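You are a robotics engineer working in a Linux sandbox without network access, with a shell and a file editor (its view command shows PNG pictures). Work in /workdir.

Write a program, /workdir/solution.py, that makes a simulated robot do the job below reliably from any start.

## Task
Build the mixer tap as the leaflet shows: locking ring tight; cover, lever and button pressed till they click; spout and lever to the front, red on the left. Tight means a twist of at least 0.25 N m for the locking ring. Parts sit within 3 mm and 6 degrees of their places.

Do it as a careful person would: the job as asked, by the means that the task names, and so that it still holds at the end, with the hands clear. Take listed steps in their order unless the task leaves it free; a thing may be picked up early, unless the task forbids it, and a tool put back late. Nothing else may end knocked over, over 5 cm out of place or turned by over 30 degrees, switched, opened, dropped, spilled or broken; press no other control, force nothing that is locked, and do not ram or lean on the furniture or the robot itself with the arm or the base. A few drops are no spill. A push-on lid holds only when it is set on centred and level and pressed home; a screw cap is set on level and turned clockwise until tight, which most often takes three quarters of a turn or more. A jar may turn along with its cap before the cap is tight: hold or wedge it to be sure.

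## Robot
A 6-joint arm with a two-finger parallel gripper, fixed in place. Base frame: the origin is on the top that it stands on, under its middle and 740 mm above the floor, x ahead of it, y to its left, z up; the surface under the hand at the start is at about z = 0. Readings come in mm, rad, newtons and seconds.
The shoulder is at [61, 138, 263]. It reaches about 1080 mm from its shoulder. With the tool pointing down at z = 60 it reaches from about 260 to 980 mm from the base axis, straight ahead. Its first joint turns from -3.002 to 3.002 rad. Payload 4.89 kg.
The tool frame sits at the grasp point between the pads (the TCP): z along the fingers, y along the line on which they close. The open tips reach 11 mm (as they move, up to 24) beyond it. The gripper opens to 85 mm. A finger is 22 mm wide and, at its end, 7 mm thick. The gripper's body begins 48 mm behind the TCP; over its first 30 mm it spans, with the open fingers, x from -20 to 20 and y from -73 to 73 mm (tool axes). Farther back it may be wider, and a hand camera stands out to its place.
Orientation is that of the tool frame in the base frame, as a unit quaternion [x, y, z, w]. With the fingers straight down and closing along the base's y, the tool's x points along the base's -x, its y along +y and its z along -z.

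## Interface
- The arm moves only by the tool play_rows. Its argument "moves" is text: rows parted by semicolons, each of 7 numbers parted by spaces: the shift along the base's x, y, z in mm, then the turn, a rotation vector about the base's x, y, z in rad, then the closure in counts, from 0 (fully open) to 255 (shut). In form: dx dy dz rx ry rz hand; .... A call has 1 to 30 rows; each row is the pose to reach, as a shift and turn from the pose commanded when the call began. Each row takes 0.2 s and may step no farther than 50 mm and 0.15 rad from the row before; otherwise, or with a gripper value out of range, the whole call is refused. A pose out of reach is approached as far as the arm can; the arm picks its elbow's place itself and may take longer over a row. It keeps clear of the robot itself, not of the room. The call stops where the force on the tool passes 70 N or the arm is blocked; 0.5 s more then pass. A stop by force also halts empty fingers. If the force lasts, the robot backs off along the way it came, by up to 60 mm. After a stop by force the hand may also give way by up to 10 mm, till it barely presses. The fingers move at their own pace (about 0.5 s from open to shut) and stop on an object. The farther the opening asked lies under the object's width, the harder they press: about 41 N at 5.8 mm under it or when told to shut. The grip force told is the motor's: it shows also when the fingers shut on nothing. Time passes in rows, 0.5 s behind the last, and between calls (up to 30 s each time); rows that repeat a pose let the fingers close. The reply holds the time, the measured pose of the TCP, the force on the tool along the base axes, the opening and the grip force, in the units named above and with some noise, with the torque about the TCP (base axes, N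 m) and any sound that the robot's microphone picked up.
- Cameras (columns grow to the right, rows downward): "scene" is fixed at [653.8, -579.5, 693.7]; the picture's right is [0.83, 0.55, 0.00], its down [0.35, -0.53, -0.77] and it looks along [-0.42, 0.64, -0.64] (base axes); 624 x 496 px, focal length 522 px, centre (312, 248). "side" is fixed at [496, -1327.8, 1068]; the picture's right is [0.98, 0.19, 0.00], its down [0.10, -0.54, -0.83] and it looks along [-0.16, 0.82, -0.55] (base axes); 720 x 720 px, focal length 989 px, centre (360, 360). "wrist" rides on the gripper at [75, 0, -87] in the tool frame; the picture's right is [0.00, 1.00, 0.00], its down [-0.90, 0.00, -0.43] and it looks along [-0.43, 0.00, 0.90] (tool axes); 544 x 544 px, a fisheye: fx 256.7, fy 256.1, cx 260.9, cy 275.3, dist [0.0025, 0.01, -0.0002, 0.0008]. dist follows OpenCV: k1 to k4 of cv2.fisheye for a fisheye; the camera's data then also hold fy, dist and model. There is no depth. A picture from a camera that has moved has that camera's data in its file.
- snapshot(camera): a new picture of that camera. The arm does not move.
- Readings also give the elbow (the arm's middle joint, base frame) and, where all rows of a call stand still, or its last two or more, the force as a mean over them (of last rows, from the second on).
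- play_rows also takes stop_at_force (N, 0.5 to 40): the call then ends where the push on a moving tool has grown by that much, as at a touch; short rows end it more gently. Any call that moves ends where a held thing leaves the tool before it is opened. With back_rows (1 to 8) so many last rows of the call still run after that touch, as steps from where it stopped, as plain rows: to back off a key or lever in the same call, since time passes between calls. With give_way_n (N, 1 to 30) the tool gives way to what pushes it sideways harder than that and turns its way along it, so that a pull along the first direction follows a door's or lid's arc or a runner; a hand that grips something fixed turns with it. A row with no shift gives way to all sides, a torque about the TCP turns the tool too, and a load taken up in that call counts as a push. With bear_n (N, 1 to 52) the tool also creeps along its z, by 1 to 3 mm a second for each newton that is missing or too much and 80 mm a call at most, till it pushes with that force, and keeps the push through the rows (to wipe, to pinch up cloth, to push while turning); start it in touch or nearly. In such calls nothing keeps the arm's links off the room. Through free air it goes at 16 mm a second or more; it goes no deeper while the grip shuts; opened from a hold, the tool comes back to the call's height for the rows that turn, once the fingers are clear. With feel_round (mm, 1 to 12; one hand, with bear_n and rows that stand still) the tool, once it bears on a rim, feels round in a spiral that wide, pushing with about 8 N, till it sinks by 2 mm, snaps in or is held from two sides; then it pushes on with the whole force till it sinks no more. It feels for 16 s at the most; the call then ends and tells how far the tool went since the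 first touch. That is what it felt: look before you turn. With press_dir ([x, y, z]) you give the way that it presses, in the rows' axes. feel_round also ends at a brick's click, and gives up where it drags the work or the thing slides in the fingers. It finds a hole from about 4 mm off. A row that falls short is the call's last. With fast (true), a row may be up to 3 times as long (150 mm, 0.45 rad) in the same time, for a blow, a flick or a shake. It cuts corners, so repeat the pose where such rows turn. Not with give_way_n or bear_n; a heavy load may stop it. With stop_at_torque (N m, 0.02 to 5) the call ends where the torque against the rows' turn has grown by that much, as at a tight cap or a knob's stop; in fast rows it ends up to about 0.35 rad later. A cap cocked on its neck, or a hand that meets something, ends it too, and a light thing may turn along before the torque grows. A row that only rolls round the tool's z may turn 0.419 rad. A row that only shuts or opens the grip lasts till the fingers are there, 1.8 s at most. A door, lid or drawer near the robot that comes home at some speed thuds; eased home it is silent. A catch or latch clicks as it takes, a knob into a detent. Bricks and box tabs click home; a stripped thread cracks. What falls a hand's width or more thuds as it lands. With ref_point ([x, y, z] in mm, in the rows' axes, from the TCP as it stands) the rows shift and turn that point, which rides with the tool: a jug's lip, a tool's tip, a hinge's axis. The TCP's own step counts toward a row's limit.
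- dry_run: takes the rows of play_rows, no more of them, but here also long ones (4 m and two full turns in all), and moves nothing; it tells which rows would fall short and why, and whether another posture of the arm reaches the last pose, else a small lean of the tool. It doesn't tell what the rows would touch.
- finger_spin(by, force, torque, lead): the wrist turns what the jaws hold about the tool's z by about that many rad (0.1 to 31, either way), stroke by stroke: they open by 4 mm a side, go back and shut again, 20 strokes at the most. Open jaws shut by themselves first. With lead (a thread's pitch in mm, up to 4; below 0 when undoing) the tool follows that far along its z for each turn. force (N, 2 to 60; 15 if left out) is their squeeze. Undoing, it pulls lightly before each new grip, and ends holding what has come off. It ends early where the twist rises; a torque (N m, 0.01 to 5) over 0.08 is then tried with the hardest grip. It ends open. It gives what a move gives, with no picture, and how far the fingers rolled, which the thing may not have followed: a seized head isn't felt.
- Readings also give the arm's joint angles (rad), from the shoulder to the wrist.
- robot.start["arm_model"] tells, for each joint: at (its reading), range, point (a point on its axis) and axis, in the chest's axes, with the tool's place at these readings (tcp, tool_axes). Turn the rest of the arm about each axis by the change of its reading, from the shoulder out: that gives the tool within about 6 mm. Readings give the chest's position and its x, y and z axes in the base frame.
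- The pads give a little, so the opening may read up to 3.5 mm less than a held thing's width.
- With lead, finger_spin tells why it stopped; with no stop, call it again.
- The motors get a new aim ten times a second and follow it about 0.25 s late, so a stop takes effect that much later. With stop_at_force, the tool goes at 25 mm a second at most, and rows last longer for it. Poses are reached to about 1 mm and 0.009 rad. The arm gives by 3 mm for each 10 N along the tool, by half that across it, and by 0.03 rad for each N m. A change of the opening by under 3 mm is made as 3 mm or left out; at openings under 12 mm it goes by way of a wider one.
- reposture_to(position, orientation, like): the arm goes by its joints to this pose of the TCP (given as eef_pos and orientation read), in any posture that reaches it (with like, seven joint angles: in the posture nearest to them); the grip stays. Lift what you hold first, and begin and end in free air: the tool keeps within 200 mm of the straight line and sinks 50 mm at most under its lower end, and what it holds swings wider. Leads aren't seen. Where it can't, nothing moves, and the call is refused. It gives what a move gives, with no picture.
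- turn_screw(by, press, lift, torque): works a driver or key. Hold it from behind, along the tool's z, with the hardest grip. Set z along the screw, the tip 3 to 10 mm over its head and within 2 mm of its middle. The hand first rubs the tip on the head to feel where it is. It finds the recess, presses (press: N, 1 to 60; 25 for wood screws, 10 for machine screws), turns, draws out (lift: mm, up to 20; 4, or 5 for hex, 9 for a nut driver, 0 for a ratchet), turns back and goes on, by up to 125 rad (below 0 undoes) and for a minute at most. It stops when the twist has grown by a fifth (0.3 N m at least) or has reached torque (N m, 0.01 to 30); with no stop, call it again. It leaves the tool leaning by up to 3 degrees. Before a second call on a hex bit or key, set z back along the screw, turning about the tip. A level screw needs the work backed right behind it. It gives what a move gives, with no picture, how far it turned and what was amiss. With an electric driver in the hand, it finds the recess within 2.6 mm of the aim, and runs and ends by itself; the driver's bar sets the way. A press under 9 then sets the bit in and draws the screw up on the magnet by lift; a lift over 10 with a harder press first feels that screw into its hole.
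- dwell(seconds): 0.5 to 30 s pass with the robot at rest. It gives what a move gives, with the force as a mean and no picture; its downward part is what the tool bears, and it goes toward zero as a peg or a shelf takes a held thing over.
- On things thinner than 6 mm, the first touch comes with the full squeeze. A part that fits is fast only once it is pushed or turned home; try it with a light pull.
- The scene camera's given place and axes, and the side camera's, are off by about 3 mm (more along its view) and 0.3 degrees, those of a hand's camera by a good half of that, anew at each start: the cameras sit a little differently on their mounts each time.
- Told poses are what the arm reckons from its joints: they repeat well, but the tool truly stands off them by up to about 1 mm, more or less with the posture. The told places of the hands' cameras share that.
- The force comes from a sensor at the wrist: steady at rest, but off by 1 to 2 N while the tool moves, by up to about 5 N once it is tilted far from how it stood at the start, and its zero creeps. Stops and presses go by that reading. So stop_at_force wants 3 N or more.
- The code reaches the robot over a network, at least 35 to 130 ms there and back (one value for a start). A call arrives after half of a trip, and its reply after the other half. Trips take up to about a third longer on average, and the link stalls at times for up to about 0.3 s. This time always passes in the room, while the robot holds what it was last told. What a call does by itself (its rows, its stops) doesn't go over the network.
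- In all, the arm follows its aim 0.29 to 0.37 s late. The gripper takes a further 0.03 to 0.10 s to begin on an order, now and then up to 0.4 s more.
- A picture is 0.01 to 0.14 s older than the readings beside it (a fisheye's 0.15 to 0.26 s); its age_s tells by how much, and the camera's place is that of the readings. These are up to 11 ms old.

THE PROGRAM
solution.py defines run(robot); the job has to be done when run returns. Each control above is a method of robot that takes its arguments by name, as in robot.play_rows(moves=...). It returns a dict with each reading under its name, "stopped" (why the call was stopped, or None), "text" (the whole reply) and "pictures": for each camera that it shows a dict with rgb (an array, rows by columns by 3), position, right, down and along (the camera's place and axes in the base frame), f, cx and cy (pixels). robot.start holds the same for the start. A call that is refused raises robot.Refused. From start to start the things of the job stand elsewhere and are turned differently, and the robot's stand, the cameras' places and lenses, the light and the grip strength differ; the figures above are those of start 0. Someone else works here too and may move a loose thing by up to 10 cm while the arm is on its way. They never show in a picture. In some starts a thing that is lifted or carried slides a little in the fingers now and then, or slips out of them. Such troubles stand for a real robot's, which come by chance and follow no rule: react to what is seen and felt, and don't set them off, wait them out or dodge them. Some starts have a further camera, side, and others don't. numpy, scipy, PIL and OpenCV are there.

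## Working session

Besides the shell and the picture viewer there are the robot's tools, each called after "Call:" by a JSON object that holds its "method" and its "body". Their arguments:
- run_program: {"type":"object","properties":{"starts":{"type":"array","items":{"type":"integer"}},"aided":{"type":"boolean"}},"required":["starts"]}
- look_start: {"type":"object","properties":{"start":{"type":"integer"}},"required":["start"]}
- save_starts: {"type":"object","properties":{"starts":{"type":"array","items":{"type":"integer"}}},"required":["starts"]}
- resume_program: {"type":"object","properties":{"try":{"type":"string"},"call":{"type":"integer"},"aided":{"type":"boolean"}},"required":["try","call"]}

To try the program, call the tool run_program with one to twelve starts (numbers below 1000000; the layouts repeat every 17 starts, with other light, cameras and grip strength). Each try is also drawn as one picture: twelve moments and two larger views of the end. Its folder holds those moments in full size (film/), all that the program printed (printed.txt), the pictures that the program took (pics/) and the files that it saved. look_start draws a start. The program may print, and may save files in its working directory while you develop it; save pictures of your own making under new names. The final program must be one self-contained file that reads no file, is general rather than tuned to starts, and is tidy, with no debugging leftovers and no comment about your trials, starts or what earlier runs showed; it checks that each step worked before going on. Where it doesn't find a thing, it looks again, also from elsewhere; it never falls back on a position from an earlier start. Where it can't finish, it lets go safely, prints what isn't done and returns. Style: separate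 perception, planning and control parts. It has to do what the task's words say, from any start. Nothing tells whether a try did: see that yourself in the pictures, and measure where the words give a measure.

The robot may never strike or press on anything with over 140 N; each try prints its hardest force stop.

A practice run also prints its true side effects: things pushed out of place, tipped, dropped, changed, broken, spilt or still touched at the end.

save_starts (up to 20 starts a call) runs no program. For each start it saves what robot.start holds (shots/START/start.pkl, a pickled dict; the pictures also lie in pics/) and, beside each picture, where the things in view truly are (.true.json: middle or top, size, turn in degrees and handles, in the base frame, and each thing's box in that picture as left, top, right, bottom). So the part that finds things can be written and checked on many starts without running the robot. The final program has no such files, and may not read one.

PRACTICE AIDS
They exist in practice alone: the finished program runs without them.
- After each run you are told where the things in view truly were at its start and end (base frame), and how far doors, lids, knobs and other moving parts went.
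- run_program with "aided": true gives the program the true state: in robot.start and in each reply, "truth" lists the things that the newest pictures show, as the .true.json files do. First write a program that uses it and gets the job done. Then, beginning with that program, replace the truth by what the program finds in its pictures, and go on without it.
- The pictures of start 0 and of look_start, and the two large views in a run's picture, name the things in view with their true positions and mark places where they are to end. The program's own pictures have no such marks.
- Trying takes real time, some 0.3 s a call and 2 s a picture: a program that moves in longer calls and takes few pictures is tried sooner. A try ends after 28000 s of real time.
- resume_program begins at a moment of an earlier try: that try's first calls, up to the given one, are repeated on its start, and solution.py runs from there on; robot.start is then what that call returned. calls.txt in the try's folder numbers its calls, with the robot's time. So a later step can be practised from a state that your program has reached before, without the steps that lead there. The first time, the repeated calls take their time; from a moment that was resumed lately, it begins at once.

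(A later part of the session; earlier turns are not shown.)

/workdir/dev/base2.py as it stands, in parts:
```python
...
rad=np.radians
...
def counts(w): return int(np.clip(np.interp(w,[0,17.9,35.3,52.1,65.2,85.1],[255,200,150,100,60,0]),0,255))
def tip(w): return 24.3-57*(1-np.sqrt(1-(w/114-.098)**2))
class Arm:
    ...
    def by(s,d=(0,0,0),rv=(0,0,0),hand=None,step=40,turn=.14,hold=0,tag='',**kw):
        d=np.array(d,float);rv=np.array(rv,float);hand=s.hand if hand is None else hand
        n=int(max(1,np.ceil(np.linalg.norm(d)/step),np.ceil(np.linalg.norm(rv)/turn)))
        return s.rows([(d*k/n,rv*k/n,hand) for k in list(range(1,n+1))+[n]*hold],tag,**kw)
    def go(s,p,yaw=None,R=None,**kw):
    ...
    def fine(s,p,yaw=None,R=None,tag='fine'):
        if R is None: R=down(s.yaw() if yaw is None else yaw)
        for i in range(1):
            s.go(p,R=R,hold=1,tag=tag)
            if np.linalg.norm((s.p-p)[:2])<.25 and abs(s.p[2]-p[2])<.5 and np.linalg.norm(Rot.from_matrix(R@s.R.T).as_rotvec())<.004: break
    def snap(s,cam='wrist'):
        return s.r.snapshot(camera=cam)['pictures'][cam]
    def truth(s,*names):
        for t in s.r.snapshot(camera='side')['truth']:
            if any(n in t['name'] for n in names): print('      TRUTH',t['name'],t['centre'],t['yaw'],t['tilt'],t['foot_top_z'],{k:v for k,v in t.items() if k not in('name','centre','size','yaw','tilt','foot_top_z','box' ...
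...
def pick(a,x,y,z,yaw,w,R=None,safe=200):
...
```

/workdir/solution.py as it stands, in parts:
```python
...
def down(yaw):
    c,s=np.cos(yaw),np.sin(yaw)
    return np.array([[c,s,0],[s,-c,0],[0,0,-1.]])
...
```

```bash
cd /workdir; cat $(ls -d runs/* | tail -1)/printed.txt | grep -v ' lift \| down \| fine ' | sed 's/the force on the tool changed.*got//; s/stopped in row \([0-9]*\): the force[^[]*/STOP\1 /' | cut -c1-260
```

```text
 257.1 start      [352.1, -19.7, 178.2] yaw 173.2 tilt [0.24 0.22] F [-1.3, -0.4, -0.3] M [0.07, -0.2, -0.02] w 62.4 0.1  
 267.0 grip       [255.1, -410.9, 33.7] yaw -180.0 tilt [ 0.34 -0.23] F [-0.3, -1.2, 0.4] M [0.18, -0.03, 0.0] w 58.5 38.7  ['mean force: [-0.32, -0.89, 0.53]']
      TRUTH dome cover [352.0, -20.0, 170.0] -14.0 0 [155.0, 185.0] {}
 276.8 in         [352.8, -20.1, 150.5] yaw 179.9 tilt [-0.   -0.23] F [-1.0, -0.4, 0.4] M [0.08, -0.14, -0.01] w 58.5 38.6  
 278.2 in         [352.4, -19.9, 145.9] yaw 179.9 tilt [-0.   -0.11] F [-1.1, -0.9, 0.3] M [0.15, -0.18, 0.0] w 58.5 39.0 stopped in row 4:  
      TRUTH dome cover [353.0, -20.0, 135.0] -14.0 1 [120.0, 150.0] {}
 281.9 press12    [352.0, -19.1, 126.6] yaw 179.9 tilt [0. 0.] F [-1.6, 3.6, 2.5] M [0.15, 0.04, -0.02] w 58.5 38.9  
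 283.0 dwell      [352.0, -19.1, 126.5] yaw 179.9 tilt [0. 0.] F [-1.4, 3.6, 2.1] M [0.15, 0.04, -0.02] w 58.5 38.9  ['mean force: [-1.56, 3.67, 2.03]']
      TRUTH dome cover [352.0, -20.0, 116.0] -14.0 3 [99.0, 132.0] {}
 284.6 press12    [352.0, -19.0, 123.5] yaw 179.9 tilt [-0.   -0.11] F [-1.0, -0.2, 0.7] M [0.14, -0.1, 0.0] w 58.5 38.7 stopped in row 5:  
 285.7 dwell      [352.0, -19.0, 123.5] yaw 179.8 tilt [0. 0.] F [-3.6, 3.5, 1.4] M [0.15, -0.16, -0.04] w 58.5 38.2  ['mean force: [-2.58, 2.12, 1.28]']
      TRUTH dome cover [352.0, -20.0, 113.0] -15.0 2 [97.0, 129.0] {}
 287.7 open       [352.0, -19.0, 123.5] yaw 179.9 tilt [-0.   -0.11] F [-1.2, -1.0, 0.5] M [0.16, -0.17, -0.01] w 72.0 0.2  ['mean force: [-0.8, -0.71, 0.47]']
 288.8 up         [352.7, -19.7, 183.7] yaw 179.9 tilt [ 0.23 -0.23] F [-0.5, -0.6, -0.5] M [0.09, -0.07, -0.02] w 72.0 0.0  
      TRUTH dome cover [352.0, -20.0, 112.0] -14.0 0 [97.0, 127.0] {}
      TRUTH tap body [330.0, -19.0, 53.0] -90.0 0 [0.0, 105.0] {}
 301.8 grip       [345.9, -357.5, 37.2] yaw 14.0 tilt [ 0.14 -0.21] F [-0.9, -0.3, 0.1] M [0.12, -0.09, -0.01] w 39.5 32.3  ['mean force: [-1.0, -0.3, 0.27]']
      TRUTH tap lever [312.0, -20.0, 178.0] -90.0 1 [156.0, 200.0] {}
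 315.0 in         [352.4, -19.3, 161.2] yaw 179.9 tilt [ 0.11 -0.34] F [-1.8, -1.0, 0.9] M [0.17, -0.3, -0.01] w 39.5 32.6 stopped in row 14:  
      TRUTH tap lever [312.0, -20.0, 154.0] -90.0 1 [132.0, 176.0] {}
 316.8 press12    [352.5, -19.3, 161.1] yaw 179.9 tilt [-0.   -0.34] F [-2.1, -0.3, 1.3] M [0.13, -0.3, -0.01] w 39.5 32.6 stopped in row 5:  
 317.9 dwell      [352.5, -19.3, 161.1] yaw 179.9 tilt [-0.   -0.34] F [-2.0, -0.7, 0.7] M [0.18, -0.27, 0.0] w 39.5 32.4  ['mean force: [-2.01, -0.56, 0.89]']
      TRUTH tap lever [312.0, -20.0, 154.0] -90.0 1 [132.0, 176.0] {}
 319.7 press12    [352.4, -19.2, 159.8] yaw 179.9 tilt [0. 0.] F [-3.2, -1.4, -0.8] M [0.41, -0.16, -0.08] w 39.5 32.6 stopped in row 5:  ['heard: snap']
 320.8 dwell      [352.3, -19.2, 159.8] yaw 179.9 tilt [0. 0.] F [-0.4, 2.3, -3.0] M [0.31, -0.19, 0.0] w 39.5 32.6  ['mean force: [-1.19, 1.49, -2.99]']
      TRUTH tap lever [312.0, -20.0, 153.0] -90.0 0 [131.0, 174.0] {}
 322.4 open       [352.0, -20.1, 160.9] yaw 179.9 tilt [-0.12 -0.46] F [-1.1, -0.9, 0.0] M [0.15, -0.16, -0.01] w 54.3 0.1  ['mean force: [-0.83, -0.38, -0.76]']
 323.5 up         [351.8, -20.0, 210.9] yaw 179.9 tilt [-0.   -0.46] F [-0.9, 0.0, 0.3] M [0.0, -0.14, -0.01] w 54.3 0.0  
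      TRUTH tap lever [312.0, -20.0, 153.0] -90.0 0 [131.0, 174.0] {}
      TRUTH tap body [330.0, -19.0, 53.0] -90.0 0 [0.0, 105.0] {}
 336.9 grip       [394.3, -270.9, 40.2] yaw 2.6 tilt [ 0.   -0.11] F [-1.0, -0.5, -0.1] M [0.08, -0.12, -0.01] w 17.9 29.0  ['mean force: [-0.6, -0.64, -0.23]']
      TRUTH index button [352.0, -21.0, 173.0] -90.0 3 [165.0, 181.0] {}
 349.2 in         [352.3, -19.7, 187.5] yaw -179.9 tilt [ 0.   -0.11] F [-0.8, -0.1, -0.7] M [0.07, -0.12, 0.01] w 17.9 29.3 stopped in row 7:  
      TRUTH index button [352.0, -20.0, 165.0] -90.0 3 [157.0, 173.0] {}
 350.9 press10    [352.3, -19.2, 186.9] yaw -179.9 tilt [0. 0.] F [-1.2, 1.2, -1.3] M [0.11, -0.17, 0.0] w 17.9 29.2 stopped in row 4:  
 352.0 dwell      [352.3, -19.5, 187.4] yaw -179.9 tilt [ 0.   -0.11] F [-1.3, -0.3, -0.3] M [0.12, -0.12, 0.01] w 17.9 29.6  ['mean force: [-1.32, 0.63, -0.98]']
      TRUTH index button [352.0, -20.0, 165.0] -90.0 3 [157.0, 173.0] {}
 353.6 press10    [352.2, -19.1, 186.8] yaw -179.9 tilt [ 0.   -0.11] F [-1.0, 0.4, -0.8] M [0.11, -0.15, -0.01] w 17.9 29.6 stopped in row 5:  
 354.7 dwell      [352.2, -19.1, 186.9] yaw -179.9 tilt [ 0.   -0.11] F [-1.1, 0.7, -0.8] M [0.08, -0.14, -0.02] w 17.9 29.4  ['mean force: [-1.05, 0.55, -0.73]']
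      TRUTH index button [352.0, -20.0, 165.0] -90.0 3 [156.0, 173.0] {}
 356.2 open       [351.8, -20.0, 186.9] yaw -179.9 tilt [ 0.   -0.11] F [-0.7, 0.1, -0.7] M [-0.01, -0.1, -0.01] w 34.7 0.1  ['mean force: [-0.91, 0.08, -0.3]']
 357.1 up         [352.3, -19.2, 227.3] yaw -179.9 tilt [ 0.11 -0.11] F [-1.0, -0.7, -0.4] M [0.1, -0.15, -0.01] w 34.7 0.1  
      TRUTH index button [352.0, -20.0, 161.0] -90.0 0 [153.0, 168.0] {}
      TRUTH tap body [330.0, -19.0, 53.0] -90.0 0 [0.0, 105.0] {}
 358.4 up         [352.5, -19.9, 287.7] yaw -179.9 tilt [ 0.11 -0.11] F [-1.1, -1.2, -0.5] M [0.19, -0.15, -0.03] w 34.7 0.0  
```

```bash
cd /workdir; grep -n ' 288.8 \| 357.1 ' runs/009_start5/calls.txt; cat dev/base2.py > solution.py; cat >> solution.py <<'EOF'
def press(a,n,f):
    a.by([0,0,-n],step=1.5,stop_at_force=f,tag='press%d'%f)
def run(robot):
    a=Arm(robot)
    PX,PY=351.9,-19.4
    a.by(hand=counts(28),hold=1)
    a.fine([PX,PY,127+tip(28)+4],rad(180))
    for f in (5,15,20,25,30,35):
        press(a,20,f)
        if 'heard' in a.last['text']: break
    a.by([0,0,40],tag='up'); a.snap(); a.truth('cover','body','swivel')
    pick(a,345.95,-357.27,14+22.4,rad(13.85),40)
    a.go([PX,PY,200],rad(180))
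    a.fine([PX,PY,185],rad(180)); a.snap(); a.truth('tap lever')
    a.by([0,0,-40],step=2,stop_at_force=5,tag='in')
    for f in (10,15,20,25,30,35):
        press(a,20,f)
        if 'heard' in a.last['text']: break
    a.by(hand=counts(55),hold=2,tag='open')
    a.by([0,0,50],tag='up'); a.snap(); a.truth('tap lever','body')
    pick(a,393.84,-270.56,14.5+24.2,rad(93),18,safe=220)
    a.truth('button')
    a.go([PX,PY,220],rad(270))
    a.fine([PX,PY,195],rad(270)); a.snap(); a.truth('button')
    a.by([0,0,-30],step=1.5,stop_at_force=4,tag='in')
    a.snap(); a.truth('button')
    a.by(hand=counts(35),hold=2,tag='open')
    a.by([0,0,20],tag='up'); a.snap(); a.truth('button','body')
    a.by(hand=255,hold=1)
    for f in (4,8,12,15,20,25,30,35):
        press(a,20,f)
        if 'heard' in a.last['text']: break
    a.by([0,0,60],hand=0,tag='up'); a.snap(); a.truth('button','body')
EOF
```

```text
168:168 288.8 s play_rows
224:224 357.1 s play_rows
```

Call:
{"method": "resume_program", "body": {"try": "runs/009_start5", "call": 168, "aided": true}}

```text
start 5: the program ran to its end; ended at 364 s after 58 calls; force stops 0; side effects: none; picture: runs/010_start5/film.png
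truly, at the start (base frame, mm): slip ring middle [214.0, 328.0, 19.0], turned -101.0 degrees; swivel spout middle [270.0, 188.0, 35.0], turned -101.0 degrees; ceramic cartridge middle [343.0, 247.0, 44.0], turned 175.0 degrees; locking ring middle [346.0, -258.0, 21.0], turned -86.0 degrees; dome cover middle [255.0, -411.0, 23.0], turned -14.0 degrees; tap lever middle [385.0, -347.0, 30.0], turned 104.0 degrees; index button middle [394.0, -270.0, 16.0], turned 93.0 degrees; lever board middle [296.0, -331.0, 11.0], turned -86.0 degrees; leaflet middle [552.0, 0.0, 133.0], turned -90.0 degrees; tap body middle [331.0, -20.0, 53.0], turned -90.0 degrees
truly, at the end (base frame, mm): slip ring middle [353.0, -20.0, 39.0], turned -101.0 degrees; swivel spout middle [301.0, -19.0, 70.0], turned -90.0 degrees; ceramic cartridge middle [350.0, -20.0, 111.0], turned -90.0 degrees; dome cover middle [352.0, -19.0, 111.0], turned -15.0 degrees; tap lever middle [312.0, -20.0, 153.0], turned -89.0 degrees; index button middle [352.0, -20.0, 160.0], turned -84.0 degrees; tap body middle [330.0, -19.0, 53.0], turned -90.0 degrees; leaflet middle [552.0, 0.0, 133.0], turned -90.0 degrees; spout board middle [259.0, 252.0, 19.0], turned -102.0 degrees; lever board middle [296.0, -331.0, 11.0], turned -86.0 degrees
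 [312.0, -20.0, 153.0] -89.0 0 [131.0, 174.0] {}
      TRUTH tap body [330.0, -19.0, 53.0] -90.0 0 [0.0, 105.0] {}
 338.4 fine       [394.2, -270.6, 68.5] yaw 93.1 tilt [ 0.33 -0.15] F [-0.6, -0.5, -0.4] M [0.09, -0.09, -0.01] w 36.4 0.0  
 340.2 down       [394.1, -270.2, 39.0] yaw 93.1 tilt [ 0.33 -0.32] F [-0.9, -0.8, -1.1] M [0.12, -0.12, -0.01] w 36.4 0.1  
 341.3 fine       [393.9, -271.1, 39.0] yaw 93.1 tilt [-0.09  0.4 ] F [-0.8, -0.1, -0.2] M [0.04, -0.12, -0.02] w 36.4 0.0  
 342.8 grip       [393.9, -271.1, 39.0] yaw 93.1 tilt [-0.09  0.4 ] F [-0.3, -0.1, -0.4] M [0.02, -0.05, -0.01] w 17.9 28.6  ['mean force: [-0.66, -0.1, -0.43]']
 344.1 lift       [393.9, -271.0, 69.2] yaw 93.1 tilt [-0.01  0.32] F [-0.9, -0.5, -1.2] M [0.08, -0.13, -0.02] w 17.9 28.4  
 345.6 lift       [393.7, -270.5, 219.6] yaw 93.1 tilt [-0.01  0.49] F [-0.9, -0.4, -0.4] M [0.05, -0.14, -0.04] w 17.9 27.9  
      TRUTH index button [394.0, -270.0, 197.0] 93.0 1 [189.0, 205.0] {}
 352.7 fine       [352.3, -18.8, 194.5] yaw -90.1 tilt [ 0.16 -0.  ] F [-1.5, -1.1, 0.7] M [0.17, -0.23, -0.01] w 17.9 28.1  
      TRUTH index button [352.0, -21.0, 172.0] -91.0 1 [164.0, 180.0] {}
 354.8 in         [352.1, -18.8, 187.9] yaw -90.1 tilt [ 0.16 -0.  ] F [-0.1, -0.1, 0.2] M [0.05, 0.03, 0.0] w 17.9 28.7 stopped in row 7: the force on the tool changed by as much as was asked; the commanded pose now lies on the row's line, as far along as the tool got 
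      TRUTH index button [353.0, -21.0, 165.0] -91.0 1 [158.0, 173.0] {}
 356.5 open       [352.1, -18.8, 187.9] yaw -90.1 tilt [ 0.16 -0.  ] F [-0.2, 0.0, -0.3] M [0.0, -0.02, -0.01] w 35.6 0.0  ['mean force: [-0.09, 0.02, -0.17]']
 357.4 up         [352.3, -19.0, 208.2] yaw -90.1 tilt [-0.08 -0.08] F [-0.4, -0.5, -0.1] M [0.09, -0.06, -0.02] w 35.6 0.0  
      TRUTH index button [352.0, -20.0, 161.0] -84.0 0 [153.0, 168.0] {}
      TRUTH tap body [330.0, -19.0, 53.0] -90.0 0 [0.0, 105.0] {}
 362.3 press4     [352.5, -19.1, 191.1] yaw -90.1 tilt [-0.16  0.  ] F [-0.8, -1.3, -0.2] M [0.2, -0.13, -0.01] w 0.0 31.5 stopped in row 14: the force on the tool changed by as much as was asked; the commanded pose now lies on the row's line, as far along as the tool got ['heard: snap']
 363.3 up         [352.1, -18.8, 251.4] yaw -90.2 tilt [-0.41 -0.08] F [-1.0, -0.4, -0.1] M [0.08, -0.14, -0.01] w 85.1 0.1  
      TRUTH index button [352.0, -20.0, 160.0] -84.0 0 [152.0, 167.0] {}
      TRUTH tap body [330.0, -19.0, 53.0] -90.0 0 [0.0, 105.0] {}
```

```bash
cd /workdir; cat $(ls -d runs/* | tail -1)/printed.txt | grep -v ' lift \| down \| fine ' | sed 's/the force on the tool changed.*got//; s/stopped in row \([0-9]*\): the force[^[]*/STOP\1 /' | cut -c1-200
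```

```text
 288.8 start      [352.6, -19.8, 183.8] yaw 179.9 tilt [ 0.23 -0.23] F [-0.5, -0.6, -0.5] M [0.09, -0.07, -0.02] w 72.0 0.1  
 293.0 press5     [352.0, -18.8, 149.8] yaw -179.7 tilt [-0.34 -0.  ] F [-0.2, -1.0, 1.3] M [0.18, -0.08, 0.0] w 29.1 0.5 stopped in row 6:  
 294.6 press15    [352.5, -19.0, 150.0] yaw -179.5 tilt [-0.34 -0.  ] F [-0.7, -1.5, 3.7] M [0.33, -0.11, 0.0] w 24.4 0.4 stopped in row 5:  
 296.6 press20    [352.3, -19.0, 148.9] yaw -179.5 tilt [-0.34 -0.  ] F [-1.3, -1.1, 2.0] M [0.19, -0.18, -0.02] w 24.4 0.1 stopped in row 7:  ['heard: snap']
 298.1 up         [351.5, -19.0, 188.5] yaw -179.5 tilt [-0.34 -0.  ] F [0.2, -0.8, -0.4] M [0.12, 0.03, -0.01] w 28.3 0.2  
      TRUTH swivel spout [301.0, -19.0, 70.0] -90.0 1 [41.0, 100.0] {}
      TRUTH dome cover [352.0, -19.0, 111.0] -15.0 0 [96.0, 125.0] {}
      TRUTH tap body [330.0, -19.0, 53.0] -90.0 0 [0.0, 105.0] {}
 311.0 grip       [345.1, -357.5, 36.2] yaw 13.6 tilt [0.34 0.04] F [-1.2, -0.3, 0.1] M [0.02, -0.18, -0.01] w 39.5 31.5  ['mean force: [-0.89, -0.44, -0.05]']
      TRUTH tap lever [311.0, -21.0, 179.0] -89.0 1 [157.0, 201.0] {}
 323.3 in         [352.5, -19.5, 172.6] yaw -180.0 tilt [ 0.11 -0.11] F [1.8, 0.0, -1.4] M [0.16, -0.1, -0.02] w 39.5 31.2 stopped in row 8:  
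 326.5 press10    [353.2, -19.6, 160.3] yaw 179.9 tilt [0.   0.11] F [0.2, -0.1, 1.5] M [0.17, -0.06, -0.02] w 39.5 31.2 stopped in row 13:  
 328.1 press15    [353.1, -19.6, 160.2] yaw 179.9 tilt [-0.11  0.11] F [-0.2, 0.0, 2.6] M [0.13, -0.11, -0.01] w 39.5 31.1 stopped in row 5:  
 330.2 press20    [353.2, -19.2, 158.6] yaw 180.0 tilt [0.   0.23] F [-0.1, -0.4, 1.5] M [0.14, -0.12, 0.0] w 39.5 30.9 stopped in row 7:  ['heard: snap']
 331.6 open       [352.0, -20.0, 158.5] yaw 180.0 tilt [0.   0.23] F [-0.6, -1.2, -0.1] M [0.19, -0.09, -0.01] w 54.3 0.1  ['mean force: [-0.38, -0.9, 0.35]']
 332.7 up         [352.1, -20.1, 209.1] yaw 179.9 tilt [0.   0.11] F [-0.1, -1.3, -0.3] M [0.2, -0.03, -0.02] w 54.3 0.1  
      TRUTH tap lever [312.0, -20.0, 153.0] -89.0 0 [131.0, 174.0] {}
      TRUTH tap body [330.0, -19.0, 53.0] -90.0 0 [0.0, 105.0] {}
 342.8 grip       [393.9, -271.1, 39.0] yaw 93.1 tilt [-0.09  0.4 ] F [-0.3, -0.1, -0.4] M [0.02, -0.05, -0.01] w 17.9 28.6  ['mean force: [-0.66, -0.1, -0.43]']
      TRUTH index button [394.0, -270.0, 197.0] 93.0 1 [189.0, 205.0] {}
      TRUTH index button [352.0, -21.0, 172.0] -91.0 1 [164.0, 180.0] {}
 354.8 in         [352.1, -18.8, 187.9] yaw -90.1 tilt [ 0.16 -0.  ] F [-0.1, -0.1, 0.2] M [0.05, 0.03, 0.0] w 17.9 28.7 stopped in row 7:  
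      TRUTH index button [353.0, -21.0, 165.0] -91.0 1 [158.0, 173.0] {}
 356.5 open       [352.1, -18.8, 187.9] yaw -90.1 tilt [ 0.16 -0.  ] F [-0.2, 0.0, -0.3] M [0.0, -0.02, -0.01] w 35.6 0.0  ['mean force: [-0.09, 0.02, -0.17]']
 357.4 up         [352.3, -19.0, 208.2] yaw -90.1 tilt [-0.08 -0.08] F [-0.4, -0.5, -0.1] M [0.09, -0.06, -0.02] w 35.6 0.0  
      TRUTH index button [352.0, -20.0, 161.0] -84.0 0 [153.0, 168.0] {}
      TRUTH tap body [330.0, -19.0, 53.0] -90.0 0 [0.0, 105.0] {}
 362.3 press4     [352.5, -19.1, 191.1] yaw -90.1 tilt [-0.16  0.  ] F [-0.8, -1.3, -0.2] M [0.2, -0.13, -0.01] w 0.0 31.5 stopped in row 14:  ['heard: snap']
 363.3 up         [352.1, -18.8, 251.4] yaw -90.2 tilt [-0.41 -0.08] F [-1.0, -0.4, -0.1] M [0.08, -0.14, -0.01] w 85.1 0.1  
      TRUTH index button [352.0, -20.0, 160.0] -84.0 0 [152.0, 167.0] {}
      TRUTH tap body [330.0, -19.0, 53.0] -90.0 0 [0.0, 105.0] {}
```

```bash
cd /workdir; cat dev/base2.py > solution.py; cat >> solution.py <<'EOF'
def run(robot):
    a=Arm(robot)
    p0=a.p.copy();R0=a.R.copy()
    cp=p0.copy();cR=R0.copy()
    def mv(d=(0,0,0),rv=(0,0,0),**kw):
        nonlocal cp,cR
        a.by(d,rv,hold=1,**kw);cp=cp+d;cR=Rot.from_rotvec(rv).as_matrix()@cR
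        print(np.round(d,1),np.round(rv,3),'err',(a.p-cp).round(1),(Rot.from_matrix(a.R@cR.T).as_rotvec()*1000).round(0),a.last['joint angles'])
    np.set_printoptions(suppress=True)
    mv([-128,150,-50]);mv([0,0,-20])
    for d in (5,.2,.2,-.2,-.2,-.2,-5,0,.2,.2): mv([d,0,0])
    for d in (5,.2,-.2,-.2,-5,.2): mv([0,d,0])
    for d in (5,.2,-.2,-5,-5,-5,-20,20): mv([0,0,d])
    for d in (.02,-.002,-.02,.002): mv(rv=[d,0,0])
    for d in (.02,-.002,-.02,.002): mv(rv=[0,d,0])
    for k in range(3):
        mv([3,3,10],[.01,.01,.01]);mv([-3,-3,-10],[-.01,-.01,-.01]);mv([0,0,-10],step=2,stop_at_force=8);mv([0,0,10])
EOF
```

```text
(no output)
```

Call:
{"method": "run_program", "body": {"starts": [5], "aided": true}}

```text
start 5: the program ran to its end; ended at 53 s after 46 calls; force stops 0; side effects: none; picture: runs/011_start5/film.png
truly, at the start (base frame, mm): slip ring middle [214.0, 328.0, 19.0], turned -101.0 degrees; swivel spout middle [270.0, 188.0, 35.0], turned -101.0 degrees; ceramic cartridge middle [343.0, 247.0, 44.0], turned 175.0 degrees; locking ring middle [346.0, -258.0, 21.0], turned -86.0 degrees; dome cover middle [255.0, -411.0, 23.0], turned -14.0 degrees; tap lever middle [385.0, -347.0, 30.0], turned 104.0 degrees; index button middle [394.0, -270.0, 16.0], turned 93.0 degrees; lever board middle [296.0, -331.0, 11.0], turned -86.0 degrees; leaflet middle [552.0, 0.0, 133.0], turned -90.0 degrees; tap body middle [331.0, -20.0, 53.0], turned -90.0 degrees
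truly, at the end (base frame, mm): slip ring middle [214.0, 328.0, 19.0], turned -101.0 degrees; swivel spout middle [270.0, 188.0, 35.0], turned -101.0 degrees; ceramic cartridge middle [343.0, 247.0, 44.0], turned 175.0 degrees; locking ring middle [346.0, -258.0, 21.0], turned -86.0 degrees; dome cover middle [255.0, -411.0, 23.0], turned -14.0 degrees; tap lever middle [385.0, -347.0, 30.0], turned 104.0 degrees; index button middle [394.0, -270.0, 16.0], turned 93.0 degrees; tap body middle [331.0, -20.0, 53.0], turned -90.0 degrees; leaflet middle [552.0, 0.0, 133.0], turned -90.0 degrees; lever board middle [296.0, -331.0, 11.0], turned -86.0 degrees; spout board middle [259.0, 252.0, 19.0], turned -101.0 degrees
.2 -0.3  0.1] [0. 0. 0.] [-0.81, -0.278, 0.0, 2.545, 2.267, 1.569, -0.81]
[  0   0 -20] [0 0 0] err [-0.1  0.6  0.1] [0. 0. 0.] [-0.808, -0.222, 0.0, 2.58, 2.356, 1.569, -0.808]
[ 0  0 20] [0 0 0] err [-0.2  0.5  0.3] [0. 0. 0.] [-0.808, -0.281, 0.0, 2.546, 2.265, 1.569, -0.808]
[0 0 0] [0.02 0.   0.  ] err [-0.2  0.2  0.2] [-2. -4. -0.] [-0.822, -0.281, 0.0, 2.543, 2.253, 1.555, -0.822]
[0 0 0] [-0.002  0.     0.   ] err [-0.2  0.3  0.2] [-0. -4. -0.] [-0.822, -0.281, 0.0, 2.543, 2.253, 1.555, -0.822]
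[0 0 0] [-0.02  0.    0.  ] err [-0.2 -0.3  0.2] [2. 0. 0.] [-0.812, -0.279, 0.0, 2.546, 2.265, 1.569, -0.812]
[0 0 0] [0.002 0.    0.   ] err [-0.2 -0.3  0.2] [0. 0. 0.] [-0.812, -0.279, 0.0, 2.546, 2.265, 1.569, -0.812]
[0 0 0] [0.   0.02 0.  ] err [ 0.  -0.4  0.2] [ 4. -2. -0.] [-0.803, -0.269, 0.0, 2.534, 2.251, 1.58, -0.803]
[0 0 0] [ 0.    -0.002  0.   ] err [ 0.  -0.4  0.2] [ 4. -0. -0.] [-0.803, -0.269, 0.0, 2.534, 2.251, 1.58, -0.803]
[0 0 0] [ 0.   -0.02  0.  ] err [-0.1 -0.3  0.1] [-0.  2. -0.] [-0.812, -0.279, 0.0, 2.546, 2.267, 1.569, -0.812]
[0 0 0] [0.    0.002 0.   ] err [-0.2 -0.3  0.1] [ 0.  0. -0.] [-0.812, -0.279, 0.0, 2.546, 2.265, 1.569, -0.812]
[ 3  3 10] [0.01 0.01 0.01] err [-0.1  0.3  0. ] [-2. -4. -2.] [-0.796, -0.293, 0.0, 2.519, 2.213, 1.567, -0.806]
[ -3  -3 -10] [-0.01 -0.01 -0.01] err [0.  0.5 0.4] [-0.  0. -0.] [-0.808, -0.279, 0.0, 2.546, 2.265, 1.569, -0.808]
[  0   0 -10] [0 0 0] err [0.2 0.3 0.1] [-0.  0. -0.] [-0.808, -0.251, 0.0, 2.562, 2.311, 1.569, -0.808]
[ 0  0 10] [0 0 0] err [ 0.2  0.3 -0.6] [-0.  0. -0.] [-0.808, -0.278, 0.0, 2.548, 2.269, 1.569, -0.808]
[ 3  3 10] [0.01 0.01 0.01] err [-0.2  0.1  0.2] [-2. -4. -2.] [-0.798, -0.295, 0.0, 2.519, 2.213, 1.567, -0.806]
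[ -3  -3 -10] [-0.01 -0.01 -0.01] err [-0.2  0.4 -0.1] [-0.  0. -0.] [-0.808, -0.279, 0.0, 2.546, 2.267, 1.569, -0.81]
[  0   0 -10] [0 0 0] err [0.1 0.4 0.3] [-0.  0. -0.] [-0.808, -0.253, 0.0, 2.564, 2.311, 1.569, -0.81]
[ 0  0 10] [0 0 0] err [0.1 0.3 0.2] [-0.  0. -0.] [-0.808, -0.279, 0.0, 2.546, 2.265, 1.569, -0.81]
[ 3  3 10] [0.01 0.01 0.01] err [0.1 0.1 0.3] [-2. -4. -2.] [-0.796, -0.295, 0.0, 2.519, 2.213, 1.567, -0.805]
[ -3  -3 -10] [-0.01 -0.01 -0.01] err [-0.1  0.1  0.1] [-0.  0. -0.] [-0.81, -0.279, 0.0, 2.546, 2.267, 1.569, -0.81]
[  0   0 -10] [0 0 0] err [0.2 0.2 0.1] [-0.  0. -0.] [-0.808, -0.251, 0.0, 2.562, 2.311, 1.569, -0.81]
[ 0  0 10] [0 0 0] err [ 0.1  0.3 -0.3] [-0.  0. -0.] [-0.808, -0.279, 0.0, 2.548, 2.269, 1.569, -0.81]
```

```bash
cd /workdir; cat $(ls -d runs/* | tail -1)/printed.txt | head -36
```

```text
   0.0 start      [480.5, -262.6, 257.9] yaw 180.0 tilt [0.   0.11] F [0.0, 0.0, 0.0] M [0.0, 0.0, 0.0] w 85.1 0.1  
[-128  150  -50] [0 0 0] err [-0.1  0.  -0.2] [-2. -2. -0.] [-0.81, -0.353, 0.0, 2.494, 2.143, 1.569, -0.812]
[  0   0 -20] [0 0 0] err [ 0.3 -0.1  0.1] [0. 0. 0.] [-0.81, -0.305, 0.0, 2.529, 2.224, 1.569, -0.812]
[5 0 0] [0 0 0] err [-0.5  0.   0. ] [0. 0. 0.] [-0.798, -0.291, 0.0, 2.52, 2.229, 1.569, -0.799]
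[0.2 0.  0. ] [0 0 0] err [ 0.3 -0.1  0.1] [0. 0. 0.] [-0.796, -0.286, 0.0, 2.519, 2.231, 1.569, -0.798]
[0.2 0.  0. ] [0 0 0] err [ 0.1 -0.1  0.1] [0. 0. 0.] [-0.796, -0.288, 0.0, 2.519, 2.231, 1.569, -0.798]
[-0.2  0.   0. ] [0 0 0] err [ 0.3 -0.1  0.1] [0. 0. 0.] [-0.796, -0.288, 0.0, 2.519, 2.231, 1.569, -0.798]
[-0.2  0.   0. ] [0 0 0] err [ 0.5 -0.1  0.1] [0. 0. 0.] [-0.796, -0.288, 0.0, 2.519, 2.231, 1.569, -0.798]
[-0.2  0.   0. ] [0 0 0] err [-0.1  0.2  0.1] [0. 0. 0.] [-0.798, -0.291, 0.0, 2.52, 2.229, 1.569, -0.799]
[-5  0  0] [0 0 0] err [0.2 0.4 0. ] [0. 0. 0.] [-0.81, -0.305, 0.0, 2.531, 2.224, 1.569, -0.81]
[0 0 0] [0 0 0] err [0.3 0.4 0. ] [0. 0. 0.] [-0.81, -0.305, 0.0, 2.529, 2.224, 1.569, -0.81]
[0.2 0.  0. ] [0 0 0] err [0.1 0.4 0. ] [0. 0. 0.] [-0.81, -0.305, 0.0, 2.529, 2.224, 1.569, -0.81]
[0.2 0.  0. ] [0 0 0] err [-0.1  0.4  0. ] [0. 0. 0.] [-0.81, -0.305, 0.0, 2.529, 2.224, 1.569, -0.81]
[0 5 0] [0 0 0] err [-0.2 -0.2 -0.1] [0. 0. 0.] [-0.798, -0.311, 0.0, 2.534, 2.222, 1.569, -0.798]
[0.  0.2 0. ] [0 0 0] err [-0.2 -0.5 -0.1] [0. 0. 0.] [-0.798, -0.311, 0.0, 2.534, 2.222, 1.569, -0.799]
[ 0.  -0.2  0. ] [0 0 0] err [-0.2 -0.3 -0.1] [0. 0. 0.] [-0.798, -0.311, 0.0, 2.534, 2.222, 1.569, -0.799]
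[ 0.  -0.2  0. ] [0 0 0] err [-0.2 -0.1 -0.1] [0. 0. 0.] [-0.798, -0.311, 0.0, 2.534, 2.222, 1.569, -0.799]
[ 0 -5  0] [0 0 0] err [0.1 0.1 0. ] [0. 0. 0.] [-0.81, -0.304, 0.0, 2.529, 2.224, 1.569, -0.81]
[0.  0.2 0. ] [0 0 0] err [ 0.1 -0.1 -0.1] [0. 0. 0.] [-0.81, -0.304, 0.0, 2.529, 2.224, 1.569, -0.81]
[0 0 5] [0 0 0] err [ 0.1 -0.4 -0.1] [0. 0. 0.] [-0.81, -0.316, 0.0, 2.52, 2.203, 1.569, -0.81]
[0.  0.  0.2] [0 0 0] err [ 0.1 -0.4 -0.3] [0. 0. 0.] [-0.81, -0.316, 0.0, 2.52, 2.203, 1.569, -0.81]
[ 0.   0.  -0.2] [0 0 0] err [ 0.1 -0.4 -0.1] [0. 0. 0.] [-0.81, -0.316, 0.0, 2.52, 2.203, 1.569, -0.81]
[ 0  0 -5] [0 0 0] err [ 0.2 -0.2 -0.3] [0. 0. 0.] [-0.81, -0.304, 0.0, 2.529, 2.225, 1.569, -0.81]
[ 0  0 -5] [0 0 0] err [ 0.1 -0.2  0.3] [0. 0. 0.] [-0.81, -0.291, 0.0, 2.538, 2.244, 1.569, -0.81]
[ 0  0 -5] [0 0 0] err [ 0.2 -0.3  0.1] [0. 0. 0.] [-0.81, -0.278, 0.0, 2.545, 2.267, 1.569, -0.81]
[  0   0 -20] [0 0 0] err [-0.1  0.6  0.1] [0. 0. 0.] [-0.808, -0.222, 0.0, 2.58, 2.356, 1.569, -0.808]
[ 0  0 20] [0 0 0] err [-0.2  0.5  0.3] [0. 0. 0.] [-0.808, -0.281, 0.0, 2.546, 2.265, 1.569, -0.808]
[0 0 0] [0.02 0.   0.  ] err [-0.2  0.2  0.2] [-2. -4. -0.] [-0.822, -0.281, 0.0, 2.543, 2.253, 1.555, -0.822]
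[0 0 0] [-0.002  0.     0.   ] err [-0.2  0.3  0.2] [-0. -4. -0.] [-0.822, -0.281, 0.0, 2.543, 2.253, 1.555, -0.822]
[0 0 0] [-0.02  0.    0.  ] err [-0.2 -0.3  0.2] [2. 0. 0.] [-0.812, -0.279, 0.0, 2.546, 2.265, 1.569, -0.812]
[0 0 0] [0.002 0.    0.   ] err [-0.2 -0.3  0.2] [0. 0. 0.] [-0.812, -0.279, 0.0, 2.546, 2.265, 1.569, -0.812]
[0 0 0] [0.   0.02 0.  ] err [ 0.  -0.4  0.2] [ 4. -2. -0.] [-0.803, -0.269, 0.0, 2.534, 2.251, 1.58, -0.803]
[0 0 0] [ 0.    -0.002  0.   ] err [ 0.  -0.4  0.2] [ 4. -0. -0.] [-0.803, -0.269, 0.0, 2.534, 2.251, 1.58, -0.803]
[0 0 0] [ 0.   -0.02  0.  ] err [-0.1 -0.3  0.1] [-0.  2. -0.] [-0.812, -0.279, 0.0, 2.546, 2.267, 1.569, -0.812]
[0 0 0] [0.    0.002 0.   ] err [-0.2 -0.3  0.1] [ 0.  0. -0.] [-0.812, -0.279, 0.0, 2.546, 2.265, 1.569, -0.812]
[ 3  3 10] [0.01 0.01 0.01] err [-0.1  0.3  0. ] [-2. -4. -2.] [-0.796, -0.293, 0.0, 2.519, 2.213, 1.567, -0.806]
```

```bash
mkdir -p /workdir/src; cd /workdir; cat > src/a_head.py <<'EOF'
"""Builds the mixer tap: slip ring, spout, cartridge, locking ring, cover, lever, button.

The file has four parts: the shapes of the things, perception (pictures to poses),
planning (poses to routes and grasps) and control (the arm, and the job's steps).
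Lengths are in mm, angles in rad. A pose is a 4 x 4 matrix in the base frame.
"""
from dataclasses import dataclass, field

import cv2
import numpy as np
from scipy.ndimage import maximum_filter
from scipy.spatial.transform import Rotation

UP = np.array([0.0, 0.0, 1.0])
DEG = np.pi / 180


def wrap(angle):
    return (angle + np.pi) % (2 * np.pi) - np.pi


def turn(vector):
    return Rotation.from_rotvec(vector).as_matrix()


def turn_between(start, end):
    """Rotation vector, in base axes, that takes one pose's axes to another's."""
    return Rotation.from_matrix(end[:3, :3] @ start[:3, :3].T).as_rotvec()


def pose_of(place=(0, 0, 0), axes=np.eye(3)):
    pose = np.eye(4)
    pose[:3, :3], pose[:3, 3] = axes, place
    return pose


def upright(place, yaw=0.0):
    return pose_of(place, turn(UP * yaw))


def shifted(pose, shift):
    return pose_of(pose[:3, 3] + shift, pose[:3, :3])


def at_height(pose, z):
    return shifted(pose, UP * (z - pose[2, 3]))


def apply(pose, points):
    return np.asarray(points, float) @ pose[:3, :3].T + pose[:3, 3]


def heading(pose):
    return np.arctan2(pose[1, 0], pose[0, 0])


def tilt_of(pose):
    return np.arccos(np.clip(pose[2, 2], -1, 1))


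def unit(angle):
    return np.array([np.cos(angle), np.sin(angle), 0.0])


def tool_pose(place, yaw, lean=0.0):
    """Fingers down, tool x towards yaw, then leant about the line on which they close."""
    return pose_of(place, turn(UP * yaw) @ np.diag([1.0, -1.0, -1.0]) @ turn([0, lean, 0]))


def tip_reach(opening):
    """How far the fingertips stand beyond the TCP at this opening."""
    return 24.3 - 57 * (1 - np.sqrt(1 - (opening / 114 - 0.098) ** 2))

EOF
cat > src/d_route.py <<'EOF'

# ------------------------------------------------------------------ planning: routes

FIRST_AXIS = np.array([60.0, 0.0])
WRIST_OFFSET = 131.0
ROLL_LIMIT = 2.95
INNER_RADIUS = 290.0


def radius_of(place):
    return np.linalg.norm(np.asarray(place)[:2] - FIRST_AXIS)


def neutral_yaw(place):
    """The tool's heading at this place when the wrist's roll is in the middle of its range."""
    x, y = np.asarray(place)[:2] - FIRST_AXIS
    return np.arctan2(y, x) - np.arcsin(min(1.0, WRIST_OFFSET / np.hypot(x, y))) + np.pi


def split_tool(pose):
    """The wrist's roll and the remaining lean (a rotation vector in tool axes) of a tool pose."""
    x, y, z, w = Rotation.from_matrix(pose[:3, :3] @ np.diag([1.0, -1.0, -1.0])).as_quat()
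    yaw = 2 * np.arctan2(z, w)
    lean = Rotation.from_matrix(tool_pose((0, 0, 0), yaw)[:3, :3].T @ pose[:3, :3]).as_rotvec()
    return wrap(neutral_yaw(pose[:3, 3]) - yaw), lean


def route(start, goal, height):
    """Waypoints: up to the height, across (round the robot, within the wrist's range), down."""
    first = at_height(start, max(start[2, 3], height))
    last = at_height(goal, max(goal[2, 3], height))
    (roll0, lean0), (roll1, lean1) = split_tool(first), split_tool(last)
    a, b = first[:3, 3], last[:3, 3]
    count = int(np.ceil(max(np.linalg.norm(b - a) / 90, abs(roll1 - roll0) / 0.5, 1)))
    points = [first]
    for share in np.arange(1, count) / count:
        place = a + (b - a) * share
        inner = min(INNER_RADIUS, radius_of(a) + 300 * share, radius_of(b) + 300 * (1 - share))
        if radius_of(place) < inner:
            place[:2] = FIRST_AXIS + (place[:2] - FIRST_AXIS) * inner / radius_of(place)
        level = tool_pose(place, neutral_yaw(place) - roll0 - (roll1 - roll0) * share)
        points.append(level @ pose_of(axes=turn(lean0 + (lean1 - lean0) * share)))
    return points + [last, goal]


def blend(start, end, share):
    place = start[:3, 3] + (end[:3, 3] - start[:3, 3]) * share
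    return pose_of(place, turn(turn_between(start, end) * share) @ start[:3, :3])


def in_steps(start, waypoints, step, swing=0.13):
    """The waypoints cut into poses no more than step and swing apart."""
    poses = []
    for goal in waypoints:
        size = max(np.linalg.norm(goal[:3, 3] - start[:3, 3]) / step,
                   np.linalg.norm(turn_between(start, goal)) / swing)
        count = int(np.ceil(size - 1e-6))
        poses += [blend(start, goal, k / count) for k in range(1, count + 1)]
        start = goal
    return poses or [waypoints[-1]]

EOF
cat > src/f_arm.py <<'EOF'

# ------------------------------------------------------------------ control: the arm

class Arm:
    """Absolute moves on top of play_rows; keeps track of the commanded pose."""

    def __init__(self, robot):
        self.robot = robot
        self.reading = robot.start
        self.pose = self.measured
        self.samples = 1
        self.closure = self.counts(self.width)
        self.clicks = 0

    @staticmethod
    def counts(opening):
        return int(round(np.interp(opening, [0, 17.9, 35.3, 52.1, 65.2, 85.1], [255, 200, 150, 100, 60, 0])))

    @property
    def measured(self):
        return pose_of(self.reading["eef_pos"], Rotation.from_quat(self.reading["orientation"]).as_matrix())

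    @property
    def width(self):
        return self.reading["grip_width"]

    @property
    def z(self):
        return self.reading["eef_pos"][2]

    def note(self, reply):
        self.reading = reply
        sounds = [line for line in reply["text"].splitlines() if line.startswith("heard")]
        self.clicks += any("snap" in line or "click" in line for line in sounds)
        return reply

    def adopt_measured(self):
        self.pose, self.samples = self.measured, 1

    def rows(self, poses):
        return "; ".join(
            "%.2f %.2f %.2f %.5f %.5f %.5f %d"
            % (*(pose[:3, 3] - self.pose[:3, 3]), *turn_between(self.pose, pose), self.closure)
            for pose in poses)

    def play(self, poses, loaded=False, **options):
        """Runs through the poses; False if the arm was stopped or fell short on the way."""
        for first in range(0, len(poses), 20):
            batch = poses[first:first + 20]
            reply = self.note(self.robot.play_rows(moves=self.rows(batch), **options))
            start, self.pose = self.pose, batch[-1]
            if reply["stopped"]:
                line = self.pose[:3, 3] - start[:3, 3]
                if "stop_at_force" in options and np.linalg.norm(line[:2]) < 0.05 * abs(line[2]):
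                    self.pose = at_height(self.pose, self.z)
                else:
                    self.adopt_measured()
                return False
            if "bear_n" in options or "give_way_n" in options:
                self.adopt_measured()
            elif not loaded:
                off = np.linalg.norm(self.measured[:3, 3] - self.pose[:3, 3])
                if off > 3 or np.linalg.norm(turn_between(self.pose, self.measured)) > 0.025:
                    self.adopt_measured()
                    return False
                self.samples = min(self.samples + 1, 8)
                self.pose = blend(self.pose, self.measured, 1 / self.samples)
        return True

    def move(self, goal, step=40.0, rest=0, **options):
        return self.play(in_steps(self.pose, [goal], step) + [goal] * rest, **options)

    def travel(self, goal, height, step=40.0, rest=1):
        return self.play(in_steps(self.pose, route(self.pose, goal, height), step) + [goal] * rest)

    def reaches(self, waypoints):
        return "every row is in reach" in self.robot.dry_run(moves=self.rows(waypoints))["text"]

    def set_opening(self, opening):
        self.closure = self.counts(opening)
        self.play([self.pose] * 2, loaded=True)

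    def picture(self, camera="wrist"):
        return self.robot.snapshot(camera=camera)["pictures"][camera]

EOF
cat src/a_head.py src/d_route.py src/f_arm.py > solution.py; cat >> solution.py <<'EOF'
import json
def run(robot):
    a=Arm(robot)
    T={t['name']:t for t in robot.start['truth']}
    log=[]
    def snap(tag,cam='wrist'):
        r=robot.snapshot(camera=cam)
        for t in r['truth']:
            if t['name'] in T and np.linalg.norm(np.subtract(t['centre'],T[t['name']]['centre']))>3: print('MOVED',tag,T[t['name']]['centre'],t)
            T[t['name']]=t
        p=r['pictures'][cam]
        log.append(dict(tag=tag,pic={k:(np.array(v) if k=='rgb' else v) for k,v in p.items()},truth=dict(T),w=a.width))
    def frame(n,off):
        t=T[n];f=np.radians(t['yaw']-90)
        return np.array(t['centre'])*[1,1,0]-unit(f)*off,f
    a.move(at_height(a.pose,350),rest=1)
    snap('scene','scene');snap('high')
    c,f=frame('tap body',22.5)
    y0=neutral_yaw(c)
    a.travel(tool_pose(c-unit(y0)*40+UP*300,y0),350);snap('body_high')
    for dy,z in ((-1.6,150),(0,150),(1.6,150),(0.8,220)):
        if not a.travel(tool_pose(c+UP*z,y0+dy),150): print('SHORT',a.reading['text'])
        snap('body')
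    for side,names in ((1,[('slip ring',0),('swivel spout',51),('ceramic cartridge',1.5)]),(-1,[('locking ring',0),('dome cover',0),('tap lever',40),('index button',0)])):
        m=c+unit(f)*50-unit(f+np.pi/2)*290*side
        y=neutral_yaw(m)
        if not a.travel(tool_pose(m-unit(y)*75+UP*290,y),290): print('SHORT survey',a.reading['text'])
        snap('survey%d'%side)
        for n,off in names:
            p,fy=frame(n,off)
            z={'ceramic cartridge':125,'swivel spout':115}.get(n,105)
            y=neutral_yaw(p)
            if radius_of(p)<330:
                out=[]
                for lean in (0,.2,-.2,.4,-.4):
                    s=''
                    for dy in np.arange(-2.75,2.8,.5):
                        g=tool_pose(p+UP*36,y+dy,lean)
                        s+='o' if a.reaches(route(a.pose,g,200)) else '.'
                    out.append(s)
                    if 'o' in s and lean in (0,-.2): break
                print(n,p.round(),'r %.0f'%radius_of(p),out)
            done=0
            for dy in np.random.default_rng(int(abs(p[0]))).permutation(np.arange(-2.75,2.8,.5)):
                g=tool_pose(p+UP*z,y+dy)
                if a.reaches(route(a.pose,g,170)):
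                    if not a.travel(g,170): print('SHORT',n,a.reading['text'])
                    snap(n);done+=1
                    if done==2: break
    import pickle
    for l in log: l['pic']['rgb']=cv2.imencode('.png',l['pic']['rgb'])[1].tobytes()
    pickle.dump(log,open('log.pkl','wb'))
EOF
```

```text
(no output)
```

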